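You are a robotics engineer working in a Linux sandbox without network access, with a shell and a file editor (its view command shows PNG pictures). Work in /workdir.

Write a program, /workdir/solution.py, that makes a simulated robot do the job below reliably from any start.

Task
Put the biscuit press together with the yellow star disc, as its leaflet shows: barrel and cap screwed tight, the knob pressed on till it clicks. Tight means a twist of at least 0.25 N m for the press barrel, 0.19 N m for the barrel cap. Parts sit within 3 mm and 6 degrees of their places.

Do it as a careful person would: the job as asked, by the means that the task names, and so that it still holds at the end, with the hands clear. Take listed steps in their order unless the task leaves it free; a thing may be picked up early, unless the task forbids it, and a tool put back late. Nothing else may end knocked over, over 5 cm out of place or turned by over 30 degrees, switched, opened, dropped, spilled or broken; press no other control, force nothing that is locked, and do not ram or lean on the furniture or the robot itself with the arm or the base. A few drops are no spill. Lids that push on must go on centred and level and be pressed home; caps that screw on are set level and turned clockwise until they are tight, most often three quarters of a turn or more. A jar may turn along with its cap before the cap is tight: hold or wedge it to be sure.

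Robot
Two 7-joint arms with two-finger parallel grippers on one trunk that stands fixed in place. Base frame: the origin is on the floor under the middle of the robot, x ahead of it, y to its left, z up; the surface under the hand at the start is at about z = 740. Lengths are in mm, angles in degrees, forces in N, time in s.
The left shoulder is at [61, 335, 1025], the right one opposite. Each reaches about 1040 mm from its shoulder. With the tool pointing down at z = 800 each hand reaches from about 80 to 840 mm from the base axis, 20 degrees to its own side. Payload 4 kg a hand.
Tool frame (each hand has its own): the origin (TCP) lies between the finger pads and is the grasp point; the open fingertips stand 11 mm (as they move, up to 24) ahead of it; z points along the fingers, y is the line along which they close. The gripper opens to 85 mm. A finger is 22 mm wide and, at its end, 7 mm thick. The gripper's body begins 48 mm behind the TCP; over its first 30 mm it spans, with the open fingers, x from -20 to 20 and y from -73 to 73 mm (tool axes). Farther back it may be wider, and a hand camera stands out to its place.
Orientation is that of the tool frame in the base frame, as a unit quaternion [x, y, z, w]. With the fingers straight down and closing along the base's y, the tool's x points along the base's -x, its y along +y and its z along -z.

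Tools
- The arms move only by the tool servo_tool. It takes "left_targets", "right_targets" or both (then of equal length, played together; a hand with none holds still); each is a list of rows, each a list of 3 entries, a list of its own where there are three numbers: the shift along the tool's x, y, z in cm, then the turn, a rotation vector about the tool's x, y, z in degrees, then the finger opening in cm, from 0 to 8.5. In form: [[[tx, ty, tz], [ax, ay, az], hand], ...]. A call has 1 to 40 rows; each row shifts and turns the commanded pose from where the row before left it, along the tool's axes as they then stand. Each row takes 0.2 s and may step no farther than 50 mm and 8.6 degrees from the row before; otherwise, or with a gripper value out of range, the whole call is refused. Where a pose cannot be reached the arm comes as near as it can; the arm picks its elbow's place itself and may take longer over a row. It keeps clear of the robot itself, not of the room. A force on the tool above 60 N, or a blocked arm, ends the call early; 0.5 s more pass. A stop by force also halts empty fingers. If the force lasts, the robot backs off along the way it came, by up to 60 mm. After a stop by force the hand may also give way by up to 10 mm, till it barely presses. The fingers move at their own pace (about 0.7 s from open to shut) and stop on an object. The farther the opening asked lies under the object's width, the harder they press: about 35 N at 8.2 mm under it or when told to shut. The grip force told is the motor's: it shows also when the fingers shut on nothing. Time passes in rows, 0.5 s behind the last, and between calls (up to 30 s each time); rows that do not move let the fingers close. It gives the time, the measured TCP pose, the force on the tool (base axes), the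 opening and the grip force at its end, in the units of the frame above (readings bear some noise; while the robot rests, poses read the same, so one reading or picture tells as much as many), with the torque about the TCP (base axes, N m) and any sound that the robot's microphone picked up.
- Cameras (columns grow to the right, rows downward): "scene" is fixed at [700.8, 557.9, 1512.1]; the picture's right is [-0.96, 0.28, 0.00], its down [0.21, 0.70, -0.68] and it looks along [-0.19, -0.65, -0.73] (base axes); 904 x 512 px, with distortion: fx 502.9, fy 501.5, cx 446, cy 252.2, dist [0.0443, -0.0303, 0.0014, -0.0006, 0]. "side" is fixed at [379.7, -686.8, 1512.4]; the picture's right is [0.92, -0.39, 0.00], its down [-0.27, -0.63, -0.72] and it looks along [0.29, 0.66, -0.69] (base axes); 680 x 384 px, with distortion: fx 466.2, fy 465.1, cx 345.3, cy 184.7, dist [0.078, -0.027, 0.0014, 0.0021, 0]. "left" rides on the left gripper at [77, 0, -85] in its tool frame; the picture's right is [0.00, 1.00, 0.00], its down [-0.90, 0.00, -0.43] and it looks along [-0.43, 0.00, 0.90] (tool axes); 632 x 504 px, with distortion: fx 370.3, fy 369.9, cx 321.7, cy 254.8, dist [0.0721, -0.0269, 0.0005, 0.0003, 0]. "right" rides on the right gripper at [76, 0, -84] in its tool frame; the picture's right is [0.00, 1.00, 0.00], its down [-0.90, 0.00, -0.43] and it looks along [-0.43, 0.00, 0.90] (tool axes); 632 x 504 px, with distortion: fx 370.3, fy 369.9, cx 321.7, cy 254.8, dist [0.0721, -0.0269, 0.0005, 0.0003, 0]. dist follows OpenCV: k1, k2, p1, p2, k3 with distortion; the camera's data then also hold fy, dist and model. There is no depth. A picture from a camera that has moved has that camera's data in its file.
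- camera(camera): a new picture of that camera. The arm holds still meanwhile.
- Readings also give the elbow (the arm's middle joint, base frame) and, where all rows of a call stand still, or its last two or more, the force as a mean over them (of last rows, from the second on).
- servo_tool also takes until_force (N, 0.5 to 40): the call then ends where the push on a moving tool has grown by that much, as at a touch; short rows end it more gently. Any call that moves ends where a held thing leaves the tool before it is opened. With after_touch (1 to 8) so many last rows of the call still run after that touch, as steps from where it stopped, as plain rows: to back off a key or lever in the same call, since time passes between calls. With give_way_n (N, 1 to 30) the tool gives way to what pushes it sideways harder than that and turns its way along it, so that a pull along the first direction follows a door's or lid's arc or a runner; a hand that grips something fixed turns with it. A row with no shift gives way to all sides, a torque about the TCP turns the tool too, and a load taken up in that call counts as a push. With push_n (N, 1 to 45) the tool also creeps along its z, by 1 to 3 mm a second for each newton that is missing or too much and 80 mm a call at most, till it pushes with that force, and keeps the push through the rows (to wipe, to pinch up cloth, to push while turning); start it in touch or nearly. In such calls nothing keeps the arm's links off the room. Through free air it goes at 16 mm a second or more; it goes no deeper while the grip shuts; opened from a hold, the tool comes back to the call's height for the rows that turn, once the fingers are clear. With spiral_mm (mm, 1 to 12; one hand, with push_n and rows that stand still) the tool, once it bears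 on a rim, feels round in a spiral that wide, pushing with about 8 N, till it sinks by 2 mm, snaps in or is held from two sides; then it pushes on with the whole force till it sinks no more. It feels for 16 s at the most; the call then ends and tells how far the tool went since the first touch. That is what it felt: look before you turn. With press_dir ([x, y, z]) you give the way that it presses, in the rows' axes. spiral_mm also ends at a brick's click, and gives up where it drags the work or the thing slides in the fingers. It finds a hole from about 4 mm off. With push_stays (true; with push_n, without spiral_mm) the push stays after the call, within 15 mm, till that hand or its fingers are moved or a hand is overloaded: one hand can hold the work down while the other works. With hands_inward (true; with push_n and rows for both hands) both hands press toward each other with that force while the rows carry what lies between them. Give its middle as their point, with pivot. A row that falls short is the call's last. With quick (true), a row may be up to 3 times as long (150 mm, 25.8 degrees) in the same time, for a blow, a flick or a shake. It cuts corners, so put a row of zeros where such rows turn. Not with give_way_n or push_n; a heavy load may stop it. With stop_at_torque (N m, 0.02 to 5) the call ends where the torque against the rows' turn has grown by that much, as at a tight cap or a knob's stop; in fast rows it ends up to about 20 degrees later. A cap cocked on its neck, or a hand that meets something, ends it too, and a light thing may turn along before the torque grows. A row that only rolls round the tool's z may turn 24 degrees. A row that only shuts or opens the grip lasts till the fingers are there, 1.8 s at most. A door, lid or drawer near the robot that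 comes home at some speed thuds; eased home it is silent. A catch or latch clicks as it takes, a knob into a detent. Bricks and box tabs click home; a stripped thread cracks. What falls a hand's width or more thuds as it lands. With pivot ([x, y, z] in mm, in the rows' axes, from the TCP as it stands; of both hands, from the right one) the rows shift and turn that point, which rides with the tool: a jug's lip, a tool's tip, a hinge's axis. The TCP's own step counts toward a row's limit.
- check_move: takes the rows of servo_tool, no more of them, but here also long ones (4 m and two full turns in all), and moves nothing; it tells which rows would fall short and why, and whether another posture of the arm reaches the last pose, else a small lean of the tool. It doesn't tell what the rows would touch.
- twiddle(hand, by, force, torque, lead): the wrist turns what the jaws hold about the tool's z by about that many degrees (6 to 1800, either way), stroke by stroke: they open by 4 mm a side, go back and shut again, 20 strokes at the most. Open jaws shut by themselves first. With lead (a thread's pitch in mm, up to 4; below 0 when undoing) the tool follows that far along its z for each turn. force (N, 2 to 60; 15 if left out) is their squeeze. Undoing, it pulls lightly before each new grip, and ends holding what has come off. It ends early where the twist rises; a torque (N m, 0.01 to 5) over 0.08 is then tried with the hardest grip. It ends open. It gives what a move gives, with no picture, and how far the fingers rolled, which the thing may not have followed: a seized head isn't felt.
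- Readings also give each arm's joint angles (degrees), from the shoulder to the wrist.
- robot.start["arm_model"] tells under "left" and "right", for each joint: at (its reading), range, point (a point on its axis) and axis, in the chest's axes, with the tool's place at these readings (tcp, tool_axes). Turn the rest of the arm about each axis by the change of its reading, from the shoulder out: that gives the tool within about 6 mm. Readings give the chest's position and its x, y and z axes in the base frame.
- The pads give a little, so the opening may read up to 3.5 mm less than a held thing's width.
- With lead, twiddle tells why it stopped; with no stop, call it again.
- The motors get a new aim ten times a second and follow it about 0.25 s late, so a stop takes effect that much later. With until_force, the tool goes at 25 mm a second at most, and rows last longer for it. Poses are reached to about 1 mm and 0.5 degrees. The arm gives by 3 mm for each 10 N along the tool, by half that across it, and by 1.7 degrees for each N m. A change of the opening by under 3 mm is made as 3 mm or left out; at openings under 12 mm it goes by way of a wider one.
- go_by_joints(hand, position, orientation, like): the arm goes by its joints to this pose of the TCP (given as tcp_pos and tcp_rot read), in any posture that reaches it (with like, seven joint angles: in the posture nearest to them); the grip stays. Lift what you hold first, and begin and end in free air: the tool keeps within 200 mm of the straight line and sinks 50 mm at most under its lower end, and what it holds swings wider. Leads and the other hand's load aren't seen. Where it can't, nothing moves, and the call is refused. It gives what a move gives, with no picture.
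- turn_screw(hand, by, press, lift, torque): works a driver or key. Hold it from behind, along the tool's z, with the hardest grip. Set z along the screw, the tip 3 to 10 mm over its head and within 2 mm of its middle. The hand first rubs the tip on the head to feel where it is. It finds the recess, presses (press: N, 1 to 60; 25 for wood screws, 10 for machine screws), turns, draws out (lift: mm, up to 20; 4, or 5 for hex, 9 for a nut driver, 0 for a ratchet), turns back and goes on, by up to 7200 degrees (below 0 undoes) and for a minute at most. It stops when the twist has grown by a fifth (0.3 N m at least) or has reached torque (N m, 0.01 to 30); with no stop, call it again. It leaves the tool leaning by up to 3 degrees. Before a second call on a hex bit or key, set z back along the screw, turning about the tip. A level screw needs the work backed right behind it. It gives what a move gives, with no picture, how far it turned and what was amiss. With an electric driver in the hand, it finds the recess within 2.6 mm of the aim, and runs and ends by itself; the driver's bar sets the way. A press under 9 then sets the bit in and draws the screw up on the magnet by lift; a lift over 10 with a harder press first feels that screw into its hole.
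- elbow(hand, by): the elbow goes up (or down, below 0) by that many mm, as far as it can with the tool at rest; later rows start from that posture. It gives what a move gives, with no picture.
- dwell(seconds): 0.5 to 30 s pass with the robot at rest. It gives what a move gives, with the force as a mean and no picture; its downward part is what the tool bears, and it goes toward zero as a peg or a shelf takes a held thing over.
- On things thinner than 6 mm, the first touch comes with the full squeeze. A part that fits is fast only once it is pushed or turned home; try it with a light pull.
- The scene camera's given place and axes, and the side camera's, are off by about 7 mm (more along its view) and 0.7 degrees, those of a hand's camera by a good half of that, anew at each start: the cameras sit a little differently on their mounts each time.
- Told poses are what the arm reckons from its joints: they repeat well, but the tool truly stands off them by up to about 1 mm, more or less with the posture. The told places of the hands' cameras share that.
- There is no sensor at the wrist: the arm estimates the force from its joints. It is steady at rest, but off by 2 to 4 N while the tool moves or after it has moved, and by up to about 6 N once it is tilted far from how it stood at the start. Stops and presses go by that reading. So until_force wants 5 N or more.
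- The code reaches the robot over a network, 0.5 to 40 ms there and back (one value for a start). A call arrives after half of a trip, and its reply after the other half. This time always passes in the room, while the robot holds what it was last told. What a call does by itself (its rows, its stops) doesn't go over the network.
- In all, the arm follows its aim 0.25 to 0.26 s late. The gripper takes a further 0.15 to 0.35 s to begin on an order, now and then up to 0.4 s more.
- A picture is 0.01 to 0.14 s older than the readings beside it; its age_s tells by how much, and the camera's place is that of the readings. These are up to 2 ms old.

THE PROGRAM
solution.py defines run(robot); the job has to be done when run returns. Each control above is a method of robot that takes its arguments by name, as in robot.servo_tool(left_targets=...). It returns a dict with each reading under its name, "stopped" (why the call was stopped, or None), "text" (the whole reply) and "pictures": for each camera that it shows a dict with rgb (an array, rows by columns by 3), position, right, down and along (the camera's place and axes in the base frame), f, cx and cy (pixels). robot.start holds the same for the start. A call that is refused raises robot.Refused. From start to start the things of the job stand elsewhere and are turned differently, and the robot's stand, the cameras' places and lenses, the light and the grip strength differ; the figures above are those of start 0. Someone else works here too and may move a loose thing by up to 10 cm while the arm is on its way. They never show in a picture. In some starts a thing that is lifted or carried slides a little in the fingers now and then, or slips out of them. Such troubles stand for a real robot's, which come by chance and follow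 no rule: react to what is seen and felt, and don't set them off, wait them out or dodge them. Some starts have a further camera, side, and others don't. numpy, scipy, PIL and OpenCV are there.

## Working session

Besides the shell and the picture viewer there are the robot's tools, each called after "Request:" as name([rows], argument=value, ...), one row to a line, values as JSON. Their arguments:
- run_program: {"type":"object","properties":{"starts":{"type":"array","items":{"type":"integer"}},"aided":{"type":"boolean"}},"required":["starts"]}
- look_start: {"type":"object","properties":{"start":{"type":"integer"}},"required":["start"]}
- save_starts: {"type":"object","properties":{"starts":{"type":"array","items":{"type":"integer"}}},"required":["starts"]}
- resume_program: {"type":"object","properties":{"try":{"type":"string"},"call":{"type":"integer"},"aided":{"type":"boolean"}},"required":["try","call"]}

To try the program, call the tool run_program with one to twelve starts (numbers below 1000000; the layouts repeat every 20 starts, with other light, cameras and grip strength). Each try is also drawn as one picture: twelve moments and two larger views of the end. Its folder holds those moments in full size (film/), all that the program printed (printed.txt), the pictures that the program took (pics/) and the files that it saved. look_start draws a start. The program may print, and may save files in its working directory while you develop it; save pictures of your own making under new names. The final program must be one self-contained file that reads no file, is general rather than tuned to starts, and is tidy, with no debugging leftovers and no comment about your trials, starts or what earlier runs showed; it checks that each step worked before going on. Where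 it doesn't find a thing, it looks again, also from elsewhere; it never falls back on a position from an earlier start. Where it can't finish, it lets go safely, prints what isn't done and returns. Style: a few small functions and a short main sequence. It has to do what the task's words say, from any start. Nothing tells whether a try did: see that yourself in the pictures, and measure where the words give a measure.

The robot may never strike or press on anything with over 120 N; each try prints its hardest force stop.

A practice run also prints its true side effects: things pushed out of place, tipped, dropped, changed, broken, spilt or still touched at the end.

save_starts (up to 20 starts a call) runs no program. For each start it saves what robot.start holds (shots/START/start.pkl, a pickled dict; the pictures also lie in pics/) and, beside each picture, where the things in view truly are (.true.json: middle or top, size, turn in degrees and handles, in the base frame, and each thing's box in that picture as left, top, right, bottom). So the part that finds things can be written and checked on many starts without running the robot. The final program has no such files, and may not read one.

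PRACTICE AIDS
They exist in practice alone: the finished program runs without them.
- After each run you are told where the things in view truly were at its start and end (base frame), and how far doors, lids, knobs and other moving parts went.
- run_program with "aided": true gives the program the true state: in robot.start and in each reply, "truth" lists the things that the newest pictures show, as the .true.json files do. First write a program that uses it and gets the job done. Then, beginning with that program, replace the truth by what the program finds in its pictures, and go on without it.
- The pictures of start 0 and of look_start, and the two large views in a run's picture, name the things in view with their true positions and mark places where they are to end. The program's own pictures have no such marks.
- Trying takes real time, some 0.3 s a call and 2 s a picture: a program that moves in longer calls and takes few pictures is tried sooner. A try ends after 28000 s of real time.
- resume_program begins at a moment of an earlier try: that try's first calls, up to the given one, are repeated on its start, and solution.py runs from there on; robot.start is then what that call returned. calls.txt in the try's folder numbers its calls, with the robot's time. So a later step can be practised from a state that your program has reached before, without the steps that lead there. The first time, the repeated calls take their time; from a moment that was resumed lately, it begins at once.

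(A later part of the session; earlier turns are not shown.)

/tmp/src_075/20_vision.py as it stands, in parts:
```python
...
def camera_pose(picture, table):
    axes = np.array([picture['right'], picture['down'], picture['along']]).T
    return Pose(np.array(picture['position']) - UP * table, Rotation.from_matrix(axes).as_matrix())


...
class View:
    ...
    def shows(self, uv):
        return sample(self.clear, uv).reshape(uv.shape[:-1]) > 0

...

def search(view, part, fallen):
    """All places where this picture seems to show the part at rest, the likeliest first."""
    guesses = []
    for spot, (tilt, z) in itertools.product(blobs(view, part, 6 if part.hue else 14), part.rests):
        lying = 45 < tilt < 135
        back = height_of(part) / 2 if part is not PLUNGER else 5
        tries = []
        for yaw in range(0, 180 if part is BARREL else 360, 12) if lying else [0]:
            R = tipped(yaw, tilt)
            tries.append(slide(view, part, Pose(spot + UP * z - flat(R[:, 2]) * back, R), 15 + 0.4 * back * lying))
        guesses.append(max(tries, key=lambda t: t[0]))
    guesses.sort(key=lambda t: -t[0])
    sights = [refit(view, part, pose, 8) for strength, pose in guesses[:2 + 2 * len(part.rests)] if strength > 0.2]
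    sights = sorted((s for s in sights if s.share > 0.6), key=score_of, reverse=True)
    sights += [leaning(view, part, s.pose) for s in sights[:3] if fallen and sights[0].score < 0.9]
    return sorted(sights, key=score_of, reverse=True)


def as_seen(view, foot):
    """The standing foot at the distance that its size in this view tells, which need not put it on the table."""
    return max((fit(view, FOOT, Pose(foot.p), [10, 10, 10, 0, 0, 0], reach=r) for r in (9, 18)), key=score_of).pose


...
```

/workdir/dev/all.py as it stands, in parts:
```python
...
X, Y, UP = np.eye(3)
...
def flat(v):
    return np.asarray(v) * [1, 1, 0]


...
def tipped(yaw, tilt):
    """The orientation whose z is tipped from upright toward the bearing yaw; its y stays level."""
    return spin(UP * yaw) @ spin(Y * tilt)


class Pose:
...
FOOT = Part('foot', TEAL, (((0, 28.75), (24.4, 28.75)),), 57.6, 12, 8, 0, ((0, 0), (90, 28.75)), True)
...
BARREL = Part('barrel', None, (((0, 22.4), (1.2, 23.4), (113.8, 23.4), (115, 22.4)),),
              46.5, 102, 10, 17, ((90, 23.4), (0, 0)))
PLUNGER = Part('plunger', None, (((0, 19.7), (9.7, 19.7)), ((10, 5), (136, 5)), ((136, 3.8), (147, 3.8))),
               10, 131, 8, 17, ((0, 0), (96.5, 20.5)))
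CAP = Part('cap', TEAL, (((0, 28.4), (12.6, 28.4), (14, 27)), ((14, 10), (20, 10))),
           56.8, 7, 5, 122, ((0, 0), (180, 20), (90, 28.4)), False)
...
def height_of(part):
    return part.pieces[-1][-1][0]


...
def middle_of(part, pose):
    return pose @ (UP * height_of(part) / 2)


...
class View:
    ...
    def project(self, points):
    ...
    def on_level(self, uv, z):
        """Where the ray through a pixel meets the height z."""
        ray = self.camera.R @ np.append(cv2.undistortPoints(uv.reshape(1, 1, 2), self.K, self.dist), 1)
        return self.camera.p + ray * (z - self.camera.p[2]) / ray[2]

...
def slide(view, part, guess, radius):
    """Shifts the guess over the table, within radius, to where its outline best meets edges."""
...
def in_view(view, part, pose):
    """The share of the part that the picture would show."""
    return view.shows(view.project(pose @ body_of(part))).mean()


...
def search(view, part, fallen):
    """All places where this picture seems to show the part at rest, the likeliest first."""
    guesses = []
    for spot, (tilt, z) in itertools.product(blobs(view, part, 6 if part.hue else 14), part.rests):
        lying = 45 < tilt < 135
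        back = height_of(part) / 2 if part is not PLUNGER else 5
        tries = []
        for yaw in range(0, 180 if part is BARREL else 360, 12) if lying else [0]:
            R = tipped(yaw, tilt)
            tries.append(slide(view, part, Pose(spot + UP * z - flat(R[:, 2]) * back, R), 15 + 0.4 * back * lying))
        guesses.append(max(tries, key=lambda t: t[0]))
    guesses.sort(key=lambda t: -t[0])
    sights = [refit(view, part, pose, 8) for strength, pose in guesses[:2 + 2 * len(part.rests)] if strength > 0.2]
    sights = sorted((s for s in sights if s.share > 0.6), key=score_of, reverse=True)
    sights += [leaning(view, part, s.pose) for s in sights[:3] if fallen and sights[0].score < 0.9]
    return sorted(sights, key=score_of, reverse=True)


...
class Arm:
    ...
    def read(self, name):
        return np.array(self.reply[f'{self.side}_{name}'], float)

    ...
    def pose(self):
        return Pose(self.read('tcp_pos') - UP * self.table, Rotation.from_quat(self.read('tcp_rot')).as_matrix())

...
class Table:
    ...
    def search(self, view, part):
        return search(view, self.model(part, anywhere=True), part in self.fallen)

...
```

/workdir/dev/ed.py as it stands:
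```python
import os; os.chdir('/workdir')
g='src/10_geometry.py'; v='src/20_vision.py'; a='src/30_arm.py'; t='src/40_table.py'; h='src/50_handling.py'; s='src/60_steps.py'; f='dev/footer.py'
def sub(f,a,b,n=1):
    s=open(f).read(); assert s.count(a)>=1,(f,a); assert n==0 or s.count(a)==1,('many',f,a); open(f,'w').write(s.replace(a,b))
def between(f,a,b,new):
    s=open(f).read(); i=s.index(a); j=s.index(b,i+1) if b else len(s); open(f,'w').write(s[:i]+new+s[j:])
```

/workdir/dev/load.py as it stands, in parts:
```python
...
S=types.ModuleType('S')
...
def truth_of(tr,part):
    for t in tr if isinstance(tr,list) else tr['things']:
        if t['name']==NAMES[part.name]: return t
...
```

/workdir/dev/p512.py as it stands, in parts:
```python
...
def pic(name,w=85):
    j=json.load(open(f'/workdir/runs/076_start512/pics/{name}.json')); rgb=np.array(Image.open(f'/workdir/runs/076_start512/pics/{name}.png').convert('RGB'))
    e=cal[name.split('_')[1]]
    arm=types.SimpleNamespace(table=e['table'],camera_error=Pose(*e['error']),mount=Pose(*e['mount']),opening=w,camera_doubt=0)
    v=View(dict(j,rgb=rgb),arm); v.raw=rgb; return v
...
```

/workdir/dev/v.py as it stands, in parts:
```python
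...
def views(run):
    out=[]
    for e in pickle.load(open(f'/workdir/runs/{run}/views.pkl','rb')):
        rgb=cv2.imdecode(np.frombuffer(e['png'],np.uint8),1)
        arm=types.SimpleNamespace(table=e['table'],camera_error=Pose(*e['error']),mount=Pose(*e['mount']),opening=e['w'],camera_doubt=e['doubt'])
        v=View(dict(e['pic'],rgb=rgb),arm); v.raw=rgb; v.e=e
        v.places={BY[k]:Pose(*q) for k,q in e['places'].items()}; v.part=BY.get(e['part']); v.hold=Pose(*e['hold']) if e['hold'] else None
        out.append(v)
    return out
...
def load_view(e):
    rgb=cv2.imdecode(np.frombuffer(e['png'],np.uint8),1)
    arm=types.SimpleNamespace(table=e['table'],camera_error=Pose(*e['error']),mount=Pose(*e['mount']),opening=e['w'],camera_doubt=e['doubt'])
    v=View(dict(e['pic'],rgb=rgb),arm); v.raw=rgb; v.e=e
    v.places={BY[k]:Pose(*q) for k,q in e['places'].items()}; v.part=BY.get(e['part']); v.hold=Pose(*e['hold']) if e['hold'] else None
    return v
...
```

View /workdir/dev/m1.png

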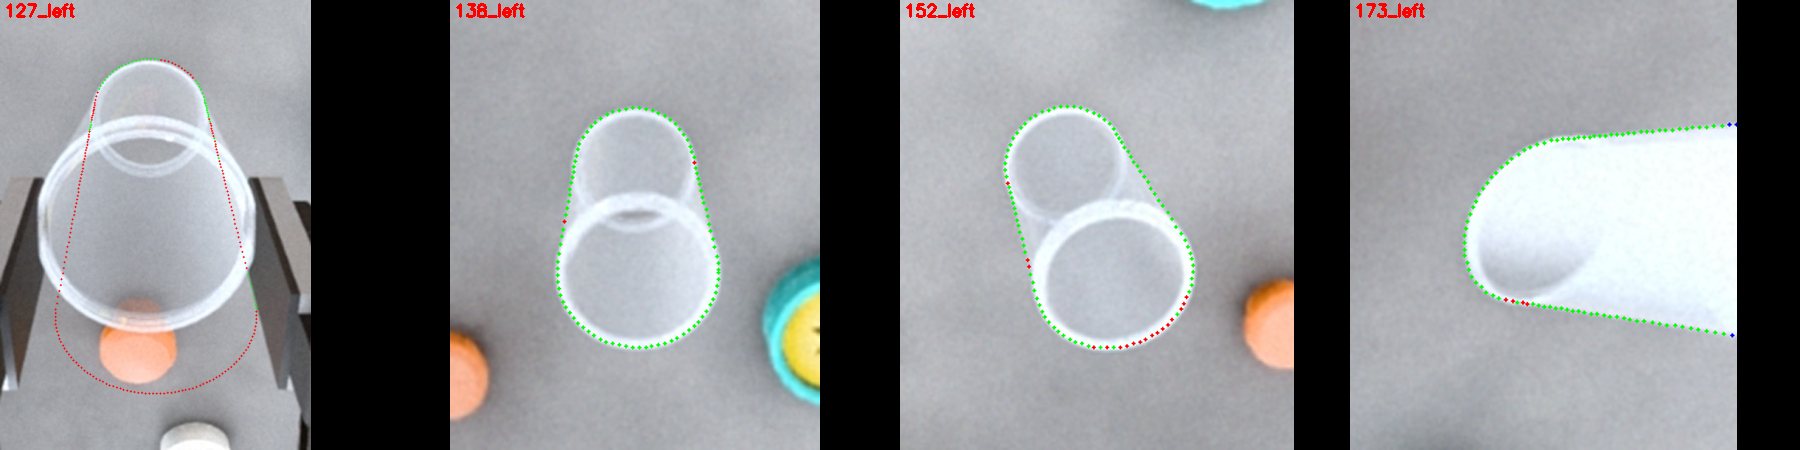

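```bash
cd /workdir/dev; export OMP_NUM_THREADS=1; python3 - <<'E'
from ed import *
sub(v,'''        lying = 45 < tilt < 135
        back = height_of(part) / 2 if part is not PLUNGER else 5
        tries = []
        for yaw in range(0, 180 if part is BARREL else 360, 12) if lying else [0]:
            R = tipped(yaw, tilt)
            tries.append(slide(view, part, Pose(spot + UP * z - flat(R[:, 2]) * back, R), 15 + 0.4 * back * lying))
        guesses.append(max(tries, key=lambda t: t[0]))
''','''        if 45 < tilt < 135:
            back = height_of(part) / 2 if part is not PLUNGER else 5
            turns = [tipped(yaw, tilt) for yaw in range(0, 180 if part is BARREL else 360, 12)]
            poses, radius = [Pose(spot + UP * z - flat(R[:, 2]) * back, R) for R in turns], 15 + 0.4 * back
        else:  # what stands out of a tall part may be at any height
            heights = range(15, max(int(height_of(part)), 16), 25)
            under = [flat(view.on_level(view.project(spot + UP * 15), height)) for height in heights]
            poses, radius = [Pose(place + UP * z, tipped(0, tilt)) for place in under], 15 + 10 * (part is BARREL)
        guesses.append(max((slide(view, part, pose, radius) for pose in poses), key=lambda t: t[0]))
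''')
E
cat > t31.py <<'E'
from p512 import *
import time
for n in [n for n in names if 130<int(n[:3])]:
    v=pic(n)
    if in_view(v,BARREL,true)<0.7: continue
    t=time.time(); f=search(v,BARREL,True)
    print(n,'%.1fs inview %.2f'%(time.time()-t,in_view(v,BARREL,true)),'| search',[(round(float(x.score),2),x.pose.p.round().tolist(),round(float(x.pose.axis[2]),1)) for x in f[:2]])
E
python3 t31.py
```

```text
138_left 2.3s inview 1.00 | search [(0.98, [496.0, -3.0, 0.0], 1.0), (0.54, [605.0, 218.0, 0.0], 1.0)]
152_left 1.8s inview 1.00 | search [(0.98, [494.0, -3.0, 0.0], 1.0), (0.51, [783.0, -108.0, 23.0], 0.0)]
188_right 2.3s inview 1.00 | search [(0.94, [492.0, 0.0, 0.0], 1.0), (0.34, [557.0, -66.0, 23.0], 0.0)]
191_right 3.0s inview 0.99 | search [(0.3, [408.0, -111.0, 0.0], 1.0), (0.29, [408.0, -110.0, 0.0], 1.0)]
203_right 2.4s inview 1.00 | search [(0.97, [493.0, 1.0, 0.0], 1.0), (0.37, [522.0, -87.0, 23.0], 0.0)]
215_left 2.1s inview 1.00 | search [(0.99, [495.0, -4.0, 0.0], 1.0), (0.53, [786.0, -128.0, 23.0], 0.0)]
228_left 2.2s inview 0.96 | search [(0.48, [762.0, -3.0, 23.0], 0.0), (0.44, [798.0, -241.0, 40.0], -0.2)]
248_left 3.3s inview 1.00 | search [(0.9, [495.0, -2.0, 0.0], 1.0), (0.9, [495.0, -2.0, 0.0], 1.0)]
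265_left 2.1s inview 1.00 | search [(0.91, [495.0, -3.0, 0.0], 1.0), (0.91, [495.0, -3.0, 0.0], 1.0)]
287_left 1.8s inview 1.00 | search [(0.52, [796.0, -288.0, 23.0], 0.0), (0.51, [793.0, -287.0, 24.0], -0.0)]
312_left 3.1s inview 0.97 | search [(0.93, [494.0, -2.0, 0.0], 1.0), (0.36, [563.0, 126.0, -0.0], 1.0)]
324_left 2.3s inview 1.00 | search [(0.94, [495.0, -3.0, 0.0], 1.0), (0.21, [475.0, -13.0, 23.0], 0.0)]
336_left 2.3s inview 1.00 | search [(0.98, [496.0, -3.0, 0.0], 1.0), (0.35, [550.0, -125.0, 0.0], 1.0)]
370_right 2.0s inview 0.91 | search [(0.92, [492.0, -0.0, 0.0], 1.0), (0.54, [578.0, -36.0, 23.0], 0.0)]
374_right 2.9s inview 1.00 | search [(0.96, [493.0, -0.0, 0.0], 1.0), (0.96, [493.0, -0.0, 0.0], 1.0)]
385_right 2.0s inview 1.00 | search [(0.96, [493.0, 1.0, 0.0], 1.0), (0.35, [521.0, -88.0, 23.0], 0.0)]
397_left 1.7s inview 1.00 | search [(1.0, [496.0, -4.0, 0.0], 1.0), (0.5, [787.0, -128.0, 23.0], 0.0)]
410_left 1.7s inview 0.97 | search [(0.46, [708.0, -556.0, 29.0], -0.1), (0.46, [800.0, -243.0, 23.0], 0.0)]
447_left 2.3s inview 1.00 | search [(0.88, [495.0, -3.0, 0.0], 1.0), (0.88, [495.0, -3.0, 0.0], 1.0)]
468_left 1.5s inview 1.00 | search [(0.95, [495.0, -4.0, 0.0], 1.0), (0.5, [479.0, -18.0, 23.0], 0.0)]
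491_right 2.5s inview 1.00 | search [(0.91, [493.0, -0.0, 0.0], 1.0), (0.43, [264.0, -130.0, 23.0], 0.0)]
503_right 1.9s inview 1.00 | search [(0.96, [493.0, 1.0, 0.0], 1.0), (0.37, [551.0, -52.0, 23.0], 0.0)]
514_left 1.7s inview 1.00 | search [(0.98, [495.0, -4.0, 0.0], 1.0), (0.52, [787.0, -128.0, 23.0], 0.0)]
526_left 1.9s inview 0.97 | search [(0.44, [790.0, 201.0, 23.0], 0.0), (0.42, [791.0, -105.0, 23.0], 0.0)]
545_left 1.6s inview 0.75 | search [(0.48, [814.0, -498.0, 23.0], 0.0), (0.46, [849.0, -449.0, 23.0], 0.0)]
550_right 2.7s inview 1.00 | search [(0.68, [492.0, -0.0, 0.0], 1.0), (0.64, [491.0, -0.0, 3.0], 1.0)]
```

```bash
cd /workdir/dev; export OMP_NUM_THREADS=1; nproc; cat > t32.py <<'E'
from v import *
import os,re,time
from multiprocessing import Pool
old=open('/tmp/src_075/20_vision.py').read(); old=old[old.index('def search('):old.index('def as_seen')].replace('def search','def search0')
exec(old,S.__dict__); search0=S.search0
def one(run):
    try: E=pickle.load(open(f'/workdir/runs/{run}/views.pkl','rb'))
    except Exception: return []
    out=[]
    for e in E:
        if e['pic']['position'][2]<1030 or not e['truth']: continue
        v=load_view(e)
        for part in (FOOT,BARREL,PLUNGER):
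            t=truth_of(e['truth'],part)
            if not t or part.name in e['fitted'] or e['part']==part.name: continue
            model=part
            if part is FOOT:
                if 'cap' not in e['fitted']: continue
                cap = tuple((z + CAP.seat + 2.5, r) for z, r in CAP.pieces[0])
                model=FOOT._replace(hollow=None, pieces=FOOT.pieces + (cap,),veil=(((27, 22), (132, 23.4)),),rests=FOOT.rests[:1])
            c=np.array(t['centre'])-UP*740
            if not v.shows(v.project(c[None]+[[0,0,0],[40,0,0],[-40,0,0],[0,40,0],[0,-40,0],[0,0,50]])).all(): continue
            r=[]
            for f in (search0,search):
                s=f(v,model,False)
                ok=[x for x in s if np.linalg.norm(flat(middle_of(part,x.pose)-c))<22 and x.score>0.55]
                bad=[x.score for x in s if np.linalg.norm(flat(middle_of(part,x.pose)-c))>=22]
                r+=[bool(ok),max(bad,default=0)]
            out.append((part.name+' '+str(round(t['tilt']/45)*45%180),run,e['n'],*r))
    return out
runs=[r for r in sorted(os.listdir('/workdir/runs')) if r[:3] in('046','048','049','060','063','067','069','070','077')]
with Pool(8) as P: R=sum(P.map(one,runs,1),[])
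for k in sorted({r[0] for r in R}):
    A=np.array([r[3:] for r in R if r[0]==k],float)
    print(k,len(A),'old found %.2f bad>.68 %d | new found %.2f bad>.68 %d'%(A[:,0].mean(),(A[:,1]>.68).sum(),A[:,2].mean(),(A[:,3]>.68).sum()))
print([r[:3] for r in R if r[3] and not r[5]])
E
timeout 570 python3 t32.py
```

```text
1
```

```bash
cd /workdir; ls; ls src dev runs | head -150; diff -r src /tmp/src_075; cat dev/build.sh
```

```text
dev
pics
runs
shots
solution.py
src
start0
dev:
all.py
build.sh
cam.py
data.py
data2.py
dip.py
ed.py
exp.py
exp_a.py
exp_drop.py
exp_few.py
exp_flip.py
exp_grip.py
exp_over.py
exp_short.py
exp_state.py
exp_swing.py
fk.py
footer.py
hops.py
layouts.py
lg.sh
lib0.py
load.py
m1.png
m2.png
m3.png
mkstate.py
mont.py
p512.py
s1.txt
shape.py
shape2.py
shape3.py
sum.py
t1.py
t10.py
t11.py
t12.py
t13.py
t14.py
t15.py
t16.py
t17.py
t18.py
t19.py
t2.py
t20.py
t21.py
t22.py
t23.py
t24.py
t25.py
t26.py
t27.py
t28.py
t29.py
t3.py
t30.py
t31.py
t32.py
t4.py
t5.py
t6.py
t7.py
t8.py
t9.py
v.py
v0.py

runs:
002_start0
003_start5
004_start5
005_start5
006_start5
007_start0
008_start5
009_start5
010_start5
011_start5
012_start5
013_start18
013_start38
013_start58
014_start5
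015_start2
015_start5
016_start2
016_start5
017_start102
017_start104
017_start105
017_start116
018_start104
019_start104
020_start100
020_start101
020_start102
020_start103
020_start104
020_start106
020_start107
020_start108
020_start109
020_start116
021_start103
021_start104
021_start112
021_start116
022_start103
022_start106
022_start107
022_start108
022_start109
022_start112
023_start103
023_start109
024_start108
024_start110
024_start111
024_start113
024_start114
024_start115
025_start108
026_start108
027_start108
028_start108
029_start108
030_start108
030_start117
030_start118
030_start119
030_start120
030_start121
030_start122
030_start123
030_start124
030_start125
031_start117
031_start118
031_start119
031_start121
031_start122
031_start125
032_start117
032_start118
032_start119
032_start121
diff -r src/20_vision.py /tmp/src_075/20_vision.py
292,300c292,298
<         if 45 < tilt < 135:
<             back = height_of(part) / 2 if part is not PLUNGER else 5
<             turns = [tipped(yaw, tilt) for yaw in range(0, 180 if part is BARREL else 360, 12)]
<             poses, radius = [Pose(spot + UP * z - flat(R[:, 2]) * back, R) for R in turns], 15 + 0.4 * back
<         else:  # what stands out of a tall part may be at any height
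<             heights = range(15, max(int(height_of(part)), 16), 25)
<             under = [flat(view.on_level(view.project(spot + UP * 15), height)) for height in heights]
<             poses, radius = [Pose(place + UP * z, tipped(0, tilt)) for place in under], 15 + 10 * (part is BARREL)
<         guesses.append(max((slide(view, part, pose, radius) for pose in poses), key=lambda t: t[0]))
---
>         lying = 45 < tilt < 135
>         back = height_of(part) / 2 if part is not PLUNGER else 5
>         tries = []
>         for yaw in range(0, 180 if part is BARREL else 360, 12) if lying else [0]:
>             R = tipped(yaw, tilt)
>             tries.append(slide(view, part, Pose(spot + UP * z - flat(R[:, 2]) * back, R), 15 + 0.4 * back * lying))
>         guesses.append(max(tries, key=lambda t: t[0]))
#!/bin/bash
# build.sh [final] [extra.py]: concatenates the pieces into solution.py
cd /workdir
cat src/[0-9]*.py > solution.py
if [ "$1" != final ]; then cat dev/footer.py "$@" >> solution.py; fi
python3 -c "import solution" && wc -l solution.py; rm -rf __pycache__
```

```bash
cd /workdir; dev/build.sh final; cat src/10_geometry.py src/20_vision.py
```

```text
1503 solution.py
"""Puts the biscuit press together: foot, yellow disc, barrel, plunger, cap, knob.

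Lengths are in mm and angles in degrees. Poses are given in the base frame, lowered so
that the table is at z = 0. A part's pose is the middle of its underside, z along its axis.
"""
import contextlib
import copy
import functools
import itertools
import operator
import re
from collections import namedtuple

import cv2
import numpy as np
from scipy.ndimage import maximum_filter1d
from scipy.spatial.transform import Rotation

X, Y, UP = np.eye(3)
DOWN = np.diag([-1.0, 1.0, -1.0])


class Trouble(Exception):
    """A move or a step did not come out as meant."""


# ---------------------------------------------------------------- geometry

def unit(v):
    return v / (np.linalg.norm(v) + 1e-12)


def flat(v):
    return np.asarray(v) * [1, 1, 0]


def spin(rotvec):
    return cv2.Rodrigues(np.radians(np.asarray(rotvec, float)))[0]


def rotvec_of(R):
    return Rotation.from_matrix(R).as_rotvec(degrees=True)


def angle(a, b):
    return np.degrees(np.arctan2(np.linalg.norm(np.cross(a, b)), a @ b))


def swing(a, b):
    """The rotation vector of the shortest turn from direction a to direction b."""
    return unit(np.cross(a, b)) * angle(a, b)


def bearing(v):
    return np.degrees(np.arctan2(v[1], v[0]))


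def tipped(yaw, tilt):
    """The orientation whose z is tipped from upright toward the bearing yaw; its y stays level."""
    return spin(UP * yaw) @ spin(Y * tilt)


class Pose:
    def __init__(self, p, R=np.eye(3)):
        self.p, self.R, self.axis = np.array(p, float), R, R[:, 2]

    def __matmul__(self, other):
        if isinstance(other, Pose):
            return Pose(self @ other.p, self.R @ other.R)
        return self.p + np.asarray(other) @ self.R.T

    def inv(self):
        return Pose(-self.R.T @ self.p, self.R.T)

    def shifted(self, v):
        return Pose(self.p + v, self.R)

    def turned(self, rotvec, about):
        turn = spin(rotvec)
        return Pose(about + turn @ (self.p - about), turn @ self.R)


def apart(a, b):
    """How far two poses lie apart; a degree counts as 1.5 mm."""
    return max(np.linalg.norm(a.p - b.p), 1.5 * np.linalg.norm(rotvec_of(a.R.T @ b.R)))


# ---------------------------------------------------------------- the parts

# hue: None for white or clear; pieces: convex bodies of revolution, as (height, radius) rings;
# grip: height at which it is held; over: how far the fingertips pass that point;
# seat: height of its underside in the finished press; rests: (tilt, height) of the ways it can lie;
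# hollow: whether one looks into it, which tells foot from cap; veil: clear pieces that may hide its outline.
TEAL, YELLOW, ORANGE = (160, 200), (47, 66), (12, 26)
Part = namedtuple('Part', 'name hue pieces width grip over seat rests hollow veil', defaults=(None, ()))
FOOT = Part('foot', TEAL, (((0, 28.75), (24.4, 28.75)),), 57.6, 12, 8, 0, ((0, 0), (90, 28.75)), True)
DISC = Part('yellow disc', YELLOW, (((0, 23.55), (4.4, 23.55)),), 46.3, 3.2, 3, 12, ((0, 19), (0, 0)))
BARREL = Part('barrel', None, (((0, 22.4), (1.2, 23.4), (113.8, 23.4), (115, 22.4)),),
              46.5, 102, 10, 17, ((90, 23.4), (0, 0)))
PLUNGER = Part('plunger', None, (((0, 19.7), (9.7, 19.7)), ((10, 5), (136, 5)), ((136, 3.8), (147, 3.8))),
               10, 131, 8, 17, ((0, 0), (96.5, 20.5)))
CAP = Part('cap', TEAL, (((0, 28.4), (12.6, 28.4), (14, 27)), ((14, 10), (20, 10))),
           56.8, 7, 5, 122, ((0, 0), (180, 20), (90, 28.4)), False)
KNOB = Part('knob', ORANGE, (((0, 12), (14, 12)), ((11, 12), (16, 17.8), (23, 18), (27.2, 14.8), (28.5, 7))),
            35.6, 21, 10, 154, ((0, 0), (180, 28.5), (71, 11.3), (90, 18)))
PARTS = (FOOT, DISC, BARREL, PLUNGER, CAP, KNOB)


def height_of(part):
    return part.pieces[-1][-1][0]


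def radius_of(part):
    return max(r for piece in part.pieces for _, r in piece)


def middle_of(part, pose):
    return pose @ (UP * height_of(part) / 2)


def end_for_end(part, pose):
    return pose @ Pose(UP * height_of(part), spin(X * 180))


def rings(piece, count=64):
    a = np.arange(count) * 2 * np.pi / count
    return np.concatenate([np.c_[r * np.cos(a), r * np.sin(a), np.full(count, z)] for z, r in piece])


@functools.cache
def body_of(part):
    """Points all over the part, about a centimetre apart."""
    levels = []
    for heights, radii in (np.transpose(piece) for piece in part.pieces):
        for z in np.linspace(heights[0], heights[-1], int(np.ptp(heights) / 12) + 2):
            levels.append((z, np.interp(z, heights, radii)))
    return rings(levels + [(height_of(part), radius_of(part) / 8)], 16)


def fingertip(opening):
    """How far the fingertips stand ahead of the TCP."""
    return np.interp(opening, [10, 36, 47, 58, 85], [24.2, 22.9, 21.5, 19.4, 11])


def hand_boxes(opening):
    """The hand as boxes (low corner, high corner) in the tool frame; the four finger boxes come first."""
    y, z = opening / 2, fingertip(opening)
    finger = [((-11, y, z - 14), (11, y + 8, z)), ((-14, y, z - 48), (14, y + 17, z - 14))]
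    mirrored = [((a[0], -b[1], a[2]), (b[0], -a[1], b[2])) for a, b in finger]
    knuckle = max(y + 31, 58)
    return np.array(finger + mirrored + [
        ((-20, y, -95), (20, knuckle, z - 42)), ((-20, -knuckle, -95), (20, -y, z - 42)),
        ((-20, -50, -100), (20, 50, -48)), ((-54, -20, -120), (0, 20, -82)),
        ((-44, -44, -350), (44, 44, -100)), ((35, -48, -170), (80, 48, -135)),
        ((70, -15, -115), (102, 15, -83))], float)


def corners(boxes):
    pick = np.array(list(itertools.product((False, True), repeat=3)))
    return np.where(pick, boxes[..., 1:, :], boxes[..., :1, :]).reshape(-1, 3)


def gap(boxes, tool, points):
    """The least distance between boxes that ride on the tool and points in the room; below 0 if one lies inside."""
    local = (points[np.hypot(*(points - tool.p).T[:2]) < 320] - tool.p) @ tool.R
    out = np.maximum(boxes[:, :1] - local, local - boxes[:, 1:])
    return (np.sqrt((out.clip(0) ** 2).sum(2)) + np.minimum(out.max(2), 0)).min(initial=100)


def lowest(boxes, tool):
    return (tool @ corners(boxes))[:, 2].min()


def overreach(boxes, tool):
    """How far the hand stands into the back of the table, where the leaflets lean."""
    x, _, z = (tool @ corners(boxes)).T
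    return np.max((x - 0.3 * z - 745)[z < 290], initial=0)


def hand_turn(yaw, lean=0):
    """The tool's orientation: fingers down, leaned about the closing line, then turned about the vertical."""
    return tipped(yaw, lean) @ DOWN


# ---------------------------------------------------------------- seeing

def sample(image, uv):
    uv = np.atleast_3d(uv.astype(np.float32).T).T
    if not uv.size:
        return np.zeros(uv.shape[:2] + image.shape[2:], image.dtype)
    return cv2.remap(image, uv[..., 0], uv[..., 1], cv2.INTER_LINEAR, borderMode=cv2.BORDER_REPLICATE)


def camera_pose(picture, table):
    axes = np.array([picture['right'], picture['down'], picture['along']]).T
    return Pose(np.array(picture['position']) - UP * table, Rotation.from_matrix(axes).as_matrix())


def tint(rgb, glare, hue):
    """How strongly each pixel shows the hue. In bright light strong colours drift, teal pales and yellow washes out."""
    hues, low, high = cv2.cvtColor(rgb, cv2.COLOR_RGB2HSV)[..., 0], rgb.min(2), rgb.max(2)
    strength = (high - low) / (high + 25)
    off = hues - hues.clip(hue[0], hue[1] + 50 * (strength - 0.45).clip(0, 0.15))
    if hue == TEAL:
        strength *= (low / 50 - 1).clip(1, 3)
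    level = np.minimum(strength, 0.5) * np.exp(-0.5 * (off / 6) ** 2)
    if hue == ORANGE:  # it bleeds into the dark around it
        level *= (1.5 * (high - low) / (cv2.dilate(high - low, np.ones((7, 7))) + 1)).clip(0, 1)
    return level + 0.25 * cv2.GaussianBlur(glare, (0, 0), 0.7) * (hue == YELLOW)


class View:
    """One picture of a hand camera, with the camera's and the tool's pose."""

    def __init__(self, picture, arm):
        rgb = picture['rgb'].astype(np.float32)
        pixels = rgb[:300:4, ::4].reshape(-1, 3) + 1
        cast = np.median(pixels / pixels.mean(1, keepdims=True), axis=0).astype(np.float32)
        self.rgb, self.glare = np.minimum(rgb / cast, 255 / cast.max()), (rgb[..., :2].min(2) / 25 - 9).clip(0, 1)
        self.told = camera_pose(picture, arm.table)
        self.camera, self.tool = self.told @ arm.camera_error, self.told @ arm.mount.inv()
        self.K = np.array([[picture['f'], 0, picture['cx']],
                           [0, picture.get('fy', picture['f']), picture['cy']], [0, 0, 1]])
        self.dist = np.array(picture.get('dist', np.zeros(5)), float)
        self.doubt, self.maps = arm.camera_doubt, {}
        self.clear = np.zeros(rgb.shape[:2], np.uint8)
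        self.clear[4:-22, 4:-4] = 1
        for box in hand_boxes(arm.opening)[:6]:
            self.hide(self.tool @ corners(np.maximum(box, [-99, -99, -40])))

    def project(self, points):
        q = (points - self.camera.p) @ self.camera.R
        x, y = np.moveaxis(q[..., :2] / np.maximum(q[..., 2:], 1), -1, 0).clip(-1.3, 1.3)
        k1, k2, p1, p2, k3 = self.dist
        r = x * x + y * y
        grow = 1 + r * (k1 + r * (k2 + r * k3))
        xy = np.stack([x * grow + 2 * p1 * x * y + p2 * (r + 2 * x * x),
                       y * grow + 2 * p2 * x * y + p1 * (r + 2 * y * y)], -1)
        return xy * self.K.diagonal()[:2] + self.K[:2, 2]

    def on_level(self, uv, z):
        """Where the ray through a pixel meets the height z."""
        ray = self.camera.R @ np.append(cv2.undistortPoints(uv.reshape(1, 1, 2), self.K, self.dist), 1)
        return self.camera.p + ray * (z - self.camera.p[2]) / ray[2]

    def hide(self, points):
        """Marks the picture as blocked by the convex body with these corners."""
        hull = cv2.convexHull(self.project(points).round().astype(np.int32))
        cv2.fillConvexPoly(self.clear, hull, 0)

    def behind(self, things):
        """This view, blocked by the given (part, pose) pairs."""
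        view = copy.copy(self)
        view.clear = self.clear.copy()
        for part, pose in things:
            for piece in part.pieces:
                view.hide(pose @ rings([(z, r + 1.5) for z, r in piece], 24))
        return view

    def shows(self, uv):
        return sample(self.clear, uv).reshape(uv.shape[:-1]) > 0

    def likeness(self, hue):
        """How much each pixel looks like a part of this hue, or like a pale one."""
        if hue not in self.maps:
            rgb = cv2.GaussianBlur(self.rgb, (0, 0), 0.7)
            self.maps[hue] = np.log(rgb.min(2) + 20) if hue is None else tint(rgb, self.glare, hue)
        return self.maps[hue]

    def from_above(self, image, z):
        """An image of this view, laid onto the grid of table spots at height z."""
        uv = self.project(SPOTS + UP * z)
        return sample(image, uv), self.shows(uv)


CELL = 4
SPOTS = np.stack(np.meshgrid(np.arange(240, 880, CELL), np.arange(-560, 480, CELL), [0], indexing='ij'), -1)[:, :, 0]
Sight = namedtuple('Sight', 'pose score share')
score_of = operator.attrgetter('score')


def outline(view, part, pose, spacing=2.5):
    """Points of the part's silhouette (part frame) and their outward normals in the picture."""
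    hulls = []
    for piece in part.pieces + part.veil:
        points = rings(piece)
        uv = view.project(pose @ points).astype(np.float32)
        order = cv2.convexHull(uv, returnPoints=False)[:, 0]
        step = np.roll(uv[order], -1, 0) - uv[order]
        length = np.linalg.norm(step, axis=1) + 1e-6
        hulls.append((points[order], uv[order], step, length, step[:, ::-1] * [1, -1] / length[:, None]))
    found = []
    for points, uv, step, length, normal in hulls[:len(part.pieces)]:
        ends = np.cumsum(length)
        along = np.arange(0, ends[-1], spacing)
        i = np.searchsorted(ends, along)
        part_way = (1 - (ends[i] - along) / length[i])[:, None]
        at = uv[i] + step[i] * part_way
        free = np.ones(len(at), bool)
        for k, (_, other, _, _, out) in enumerate(hulls):
            if other is not uv:
                shines_through = (k >= len(part.pieces)) & (np.arange(len(at)) % 4 == 0)
                free &= shines_through | ((at @ out.T - (other * out).sum(1)).max(1) > 2)
        on_part = points[i] + (np.roll(points, -1, 0) - points)[i] * part_way
        found.append(np.c_[on_part, normal[i]][free])
    found = np.concatenate(found)
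    return found[:, :3], found[:, 3:]


def edges(view, part, pose, reach):
    """Outline points and normals, the edge found by each, and whether it is seen and whether it is sharp."""
    points, normal = outline(view, part, pose)
    uv = view.project(pose @ points)
    steps = np.arange(-reach - 2.5, reach + 2.6, 0.5)
    lines = uv[:, None] + normal[:, None] * steps[:, None]
    level = sample(view.likeness(part.hue), lines)
    fall = level[:, 2:-8] - level[:, 8:-2]
    crest = (fall >= maximum_filter1d(fall, 5)) & (fall > np.maximum(0.05, 0.25 * fall.max(1, keepdims=True)))
    crest[:, [0, -1]] = False
    best = np.argmax(crest * np.arange(fall.shape[1]), axis=1)
    each = np.arange(len(best))
    across = sample(view.rgb, lines)[each[:, None], best[:, None] + np.arange(11)]
    across = across - across[:, -2:].mean(1, keepdims=True)
    inner = across[:, :2].mean(1)
    inside = np.einsum('ijk,ik->ij', across, inner) / ((inner ** 2).sum(1, keepdims=True) + 1e-3)
    offset = steps[best + 5] + ((inside.clip(-0.2, 1.2).sum(1) - 5.5) / 2).clip(-1, 1)
    seen = view.shows(uv - normal * 2)
    return points, normal, uv + normal * offset[:, None], seen, seen & crest.any(1)


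def misfit(view, pose, points, normal, edge):
    return ((view.project(pose @ points) - edge) * normal).sum(1)


def solve(residuals, x, scale, rounds=3):
    """Robust least squares. x counts in standard deviations and is drawn to zero."""
    for _ in range(rounds):
        r = residuals(x)
        J = np.stack([(residuals(x + step) - r) / 0.01 for step in 0.01 * np.eye(len(x))], 1)
        weighted = J.T / (1 + (r / scale) ** 2)
        x = x - np.linalg.solve(weighted @ J + np.eye(len(x)), weighted @ r + x)
    return x


def fit(view, part, guess, slack, axes=np.eye(3), reach=5):
    """Fits the part's silhouette. slack: how far it may shift and turn along and about the given axes."""
    slack, x = np.array(slack, float), np.zeros(6)
    pivot = guess @ (UP * part.grip)

    def placed(x):
        return guess.turned(axes @ (x * slack)[3:], pivot).shifted(axes @ (x * slack)[:3])

    for reach in [r for r in (18, 9, 5, 3, 2) if r <= reach]:
        points, normal, edge, seen, sharp = edges(view, part, placed(x), reach)
        if sharp.sum() < 8:
            return Sight(guess, 0, seen.sum() / max(len(seen), 1))
        found = points[sharp], normal[sharp], edge[sharp]
        x = solve(lambda x: misfit(view, placed(x), *found), x, reach / 3)
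    good = np.abs(misfit(view, placed(x), *found)) < 1
    plausible = np.exp(-0.3 * max(np.abs(x).max() - 2.5, 0) ** 2)
    return Sight(placed(x), plausible * good.sum() / seen.sum(), seen.mean())


def slide(view, part, guess, radius):
    """Shifts the guess over the table, within radius, to where its outline best meets edges."""
    if ('slope', part.hue) not in view.maps:
        smooth = cv2.GaussianBlur(view.likeness(part.hue), (0, 0), 1.3)
        view.maps['slope', part.hue] = cv2.merge(np.gradient(smooth)[::-1])
    middle = middle_of(part, guess)
    scale = view.K[0, 0] / np.linalg.norm(middle - view.camera.p)
    points, normal = outline(view, part, guess, 5 * scale)
    steps = np.linspace(-radius * scale, radius * scale, 2 * int(min(radius * scale / 2, 20)) + 3)
    shifts = np.stack(np.meshgrid(steps, steps), -1).reshape(-1, 2)
    uv = view.project(guess @ points) + shifts[:, None]
    slope = sample(view.maps['slope', part.hue], uv) * view.shows(uv)[..., None]
    outward = -np.einsum('ijk,jk->ij', slope, normal)
    along = np.abs(np.einsum('ijk,jk->ij', slope, normal[:, ::-1] * [1, -1]))
    strength = np.tanh((outward - along).clip(0) / 0.03).sum(1) / max(len(points), 1)
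    best = np.argmax(strength)
    return strength[best], guess.shifted(view.on_level(view.project(middle) + shifts[best], middle[2]) - middle)


def has_star(view, pose):
    """Whether a circle round the disc's middle crosses six points of a hole."""
    circle = sample(view.rgb, view.project(pose @ rings([(height_of(DISC), 8)], 48)))[0]
    waves = np.linalg.norm(np.fft.rfft(circle, axis=0), axis=1)
    return waves[6] > 0.6 * np.linalg.norm(waves[1:])


def has_colour(view, part, pose):
    """Whether the outline's inside suits the part: its hue or none, a star in a pale disc, open only in the foot."""
    points, normal = outline(view, part, pose)
    within = view.project(pose @ points) - 2.5 * normal
    within = within[view.shows(within)]
    if len(within) < 10:
        return False
    rgb, like = sample(view.rgb, within)[0], np.median(sample(view.likeness(part.hue), within))
    strength = np.percentile(np.ptp(rgb, axis=1) / (rgb.max(1) + 25), 60)
    if part.hue is None:
        return strength < 0.2
    if part is DISC:
        return min(like, strength) > 0.3 or like > 0.08 and has_star(view, pose)
    if like < 0.22 or part.hollow is None or part.hollow and pose.axis[2] < 0.7:
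        return like > 0.22
    inner = view.project(pose @ rings([(30 if part.veil else 13, 15)]))
    rim = view.project(pose @ rings([(part.pieces[0][1][0], 26.5)]))
    teal = view.likeness(TEAL) * (view.rgb.max(2) + 25)
    inner, rim, wall = (sample(teal, uv)[0][view.shows(uv)] for uv in (inner, rim, within))
    if min(len(inner), len(rim)) <= 20:
        return bool(part.veil)
    full = max(np.percentile(rim, 60), np.median(wall) * bool(part.veil))
    return (np.mean(inner < 0.5 * full) > 0.2) == part.hollow


def shows_underside(view, pose):
    """Whether the standing foot has its broad face up, which is flat where the other end falls away to the thread."""
    circles = (view.project(pose @ rings([(height_of(FOOT), r)])) for r in (21.5, 26.3))
    inner, outer = (sample(view.rgb, circle)[0].sum(1) + 30 for circle in circles)
    return np.median(np.abs(np.log(inner / outer))) < 0.2


def in_view(view, part, pose):
    """The share of the part that the picture would show."""
    return view.shows(view.project(pose @ body_of(part))).mean()


def refit(view, part, guess, radius=12):
    """The part resting as in guess, but up to radius away from it."""
    if in_view(view, part, guess) < 0.3:
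        return Sight(guess, 0, 0)
    lying = abs(guess.axis[2]) < 0.7
    slack, near = [10, 10, view.doubt + 0.8, 0, 0, 8 * lying], slide(view, part, guess, radius)[1]
    sight = fit(view, part, near, slack)
    for pose, reach in ((near, 9), (near, 18), (guess, 9)):
        if sight.score < 0.85:
            sight = max(sight, fit(view, part, pose, slack, reach=reach), key=score_of)
    way = middle_of(part, sight.pose) - view.camera.p if view.doubt else UP
    level = sight.pose.shifted(way * (guess.p[2] - sight.pose.p[2]) / way[2])
    return Sight(level, sight.score * has_colour(view, part, sight.pose), sight.share)


def leaning(view, part, guess):
    """The part near the guess, propped up at any slant. If its distance is in doubt, it is taken to touch the table."""
    tilts = [0 * X] + [spin(UP * yaw) @ X * 22 for yaw in range(0, 360, 90)]
    sight = max((fit(view, part, guess.turned(tilt, middle_of(part, guess)), [10, 10, 10, 15, 15, 15], reach=9)
                 for tilt in tilts), key=score_of)
    axis = sight.pose.axis
    R = spin(swing(guess.axis, axis)) @ guess.R if abs(axis[2]) > 0.7 else tipped(bearing(axis), angle(axis, UP))
    pose = Pose(sight.pose.p, R)
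    bottom = (pose @ body_of(part))[:, 2].min()
    score = (sight.score - 0.05) * (-2.5 - view.doubt < bottom < 26 and has_colour(view, part, pose))
    way = middle_of(part, pose) - view.camera.p
    return Sight(pose.shifted(-way * bottom / way[2]) if view.doubt else pose, score, sight.share)


def at_rest(part, pose):
    """Whether the part lies in one of the ways that it can on a flat top."""
    return any(abs(angle(pose.axis, UP) - tilt) + abs(pose.p[2] - z) < 1 for tilt, z in part.rests)


def blobs(view, part, count):
    """Spots on the table that stand out in the part's colour, the strongest first."""
    level, shown = view.from_above(view.likeness(part.hue), 15)
    weight = shown.astype(np.float32)
    near, wide = (cv2.GaussianBlur(level * weight, (0, 0), s) / (cv2.GaussianBlur(weight, (0, 0), s) + 1e-3)
                  for s in (13 / CELL, 34 / CELL))
    rise = (near - wide) * weight
    peak = (rise >= cv2.dilate(rise, np.ones((13, 13)))) & (rise > 0.03)
    return SPOTS[peak][np.argsort(-rise[peak])][:count]


def search(view, part, fallen):
    """All places where this picture seems to show the part at rest, the likeliest first."""
    guesses = []
    for spot, (tilt, z) in itertools.product(blobs(view, part, 6 if part.hue else 14), part.rests):
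        if 45 < tilt < 135:
            back = height_of(part) / 2 if part is not PLUNGER else 5
            turns = [tipped(yaw, tilt) for yaw in range(0, 180 if part is BARREL else 360, 12)]
            poses, radius = [Pose(spot + UP * z - flat(R[:, 2]) * back, R) for R in turns], 15 + 0.4 * back
        else:  # what stands out of a tall part may be at any height
            heights = range(15, max(int(height_of(part)), 16), 25)
            under = [flat(view.on_level(view.project(spot + UP * 15), height)) for height in heights]
            poses, radius = [Pose(place + UP * z, tipped(0, tilt)) for place in under], 15 + 10 * (part is BARREL)
        guesses.append(max((slide(view, part, pose, radius) for pose in poses), key=lambda t: t[0]))
    guesses.sort(key=lambda t: -t[0])
    sights = [refit(view, part, pose, 8) for strength, pose in guesses[:2 + 2 * len(part.rests)] if strength > 0.2]
    sights = sorted((s for s in sights if s.share > 0.6), key=score_of, reverse=True)
    sights += [leaning(view, part, s.pose) for s in sights[:3] if fallen and sights[0].score < 0.9]
    return sorted(sights, key=score_of, reverse=True)


def as_seen(view, foot):
    """The standing foot at the distance that its size in this view tells, which need not put it on the table."""
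    return max((fit(view, FOOT, Pose(foot.p), [10, 10, 10, 0, 0, 0], reach=r) for r in (9, 18)), key=score_of).pose


def camera_error_from(sightings):
    """The offset of a camera from its told place that makes all (view, pose) sightings of the foot agree."""
    found = []
    for view, pose in sightings:
        points, normal, edge, _, sharp = edges(view, FOOT, pose, 2)
        found.append((copy.copy(view), points[sharp], normal[sharp], edge[sharp]))
    middle = np.median([flat(pose.p) for _, pose in sightings], axis=0)

    def unpack(x):
        return Pose(x[:3] * [4, 4, 7], spin(x[3:6] * 0.4)), Pose(middle + [10 * x[6], 10 * x[7], 0])

    def residuals(x):
        error, foot = unpack(x)
        for view, *_ in found:
            view.camera = view.told @ error
        return np.concatenate([misfit(view, foot, *rest) / 4 for view, *rest in found])

    x = solve(residuals, solve(residuals, np.zeros(8), 10), 0.2)
    return *unpack(x), 4 * np.percentile(np.abs(residuals(x)), 85)
```

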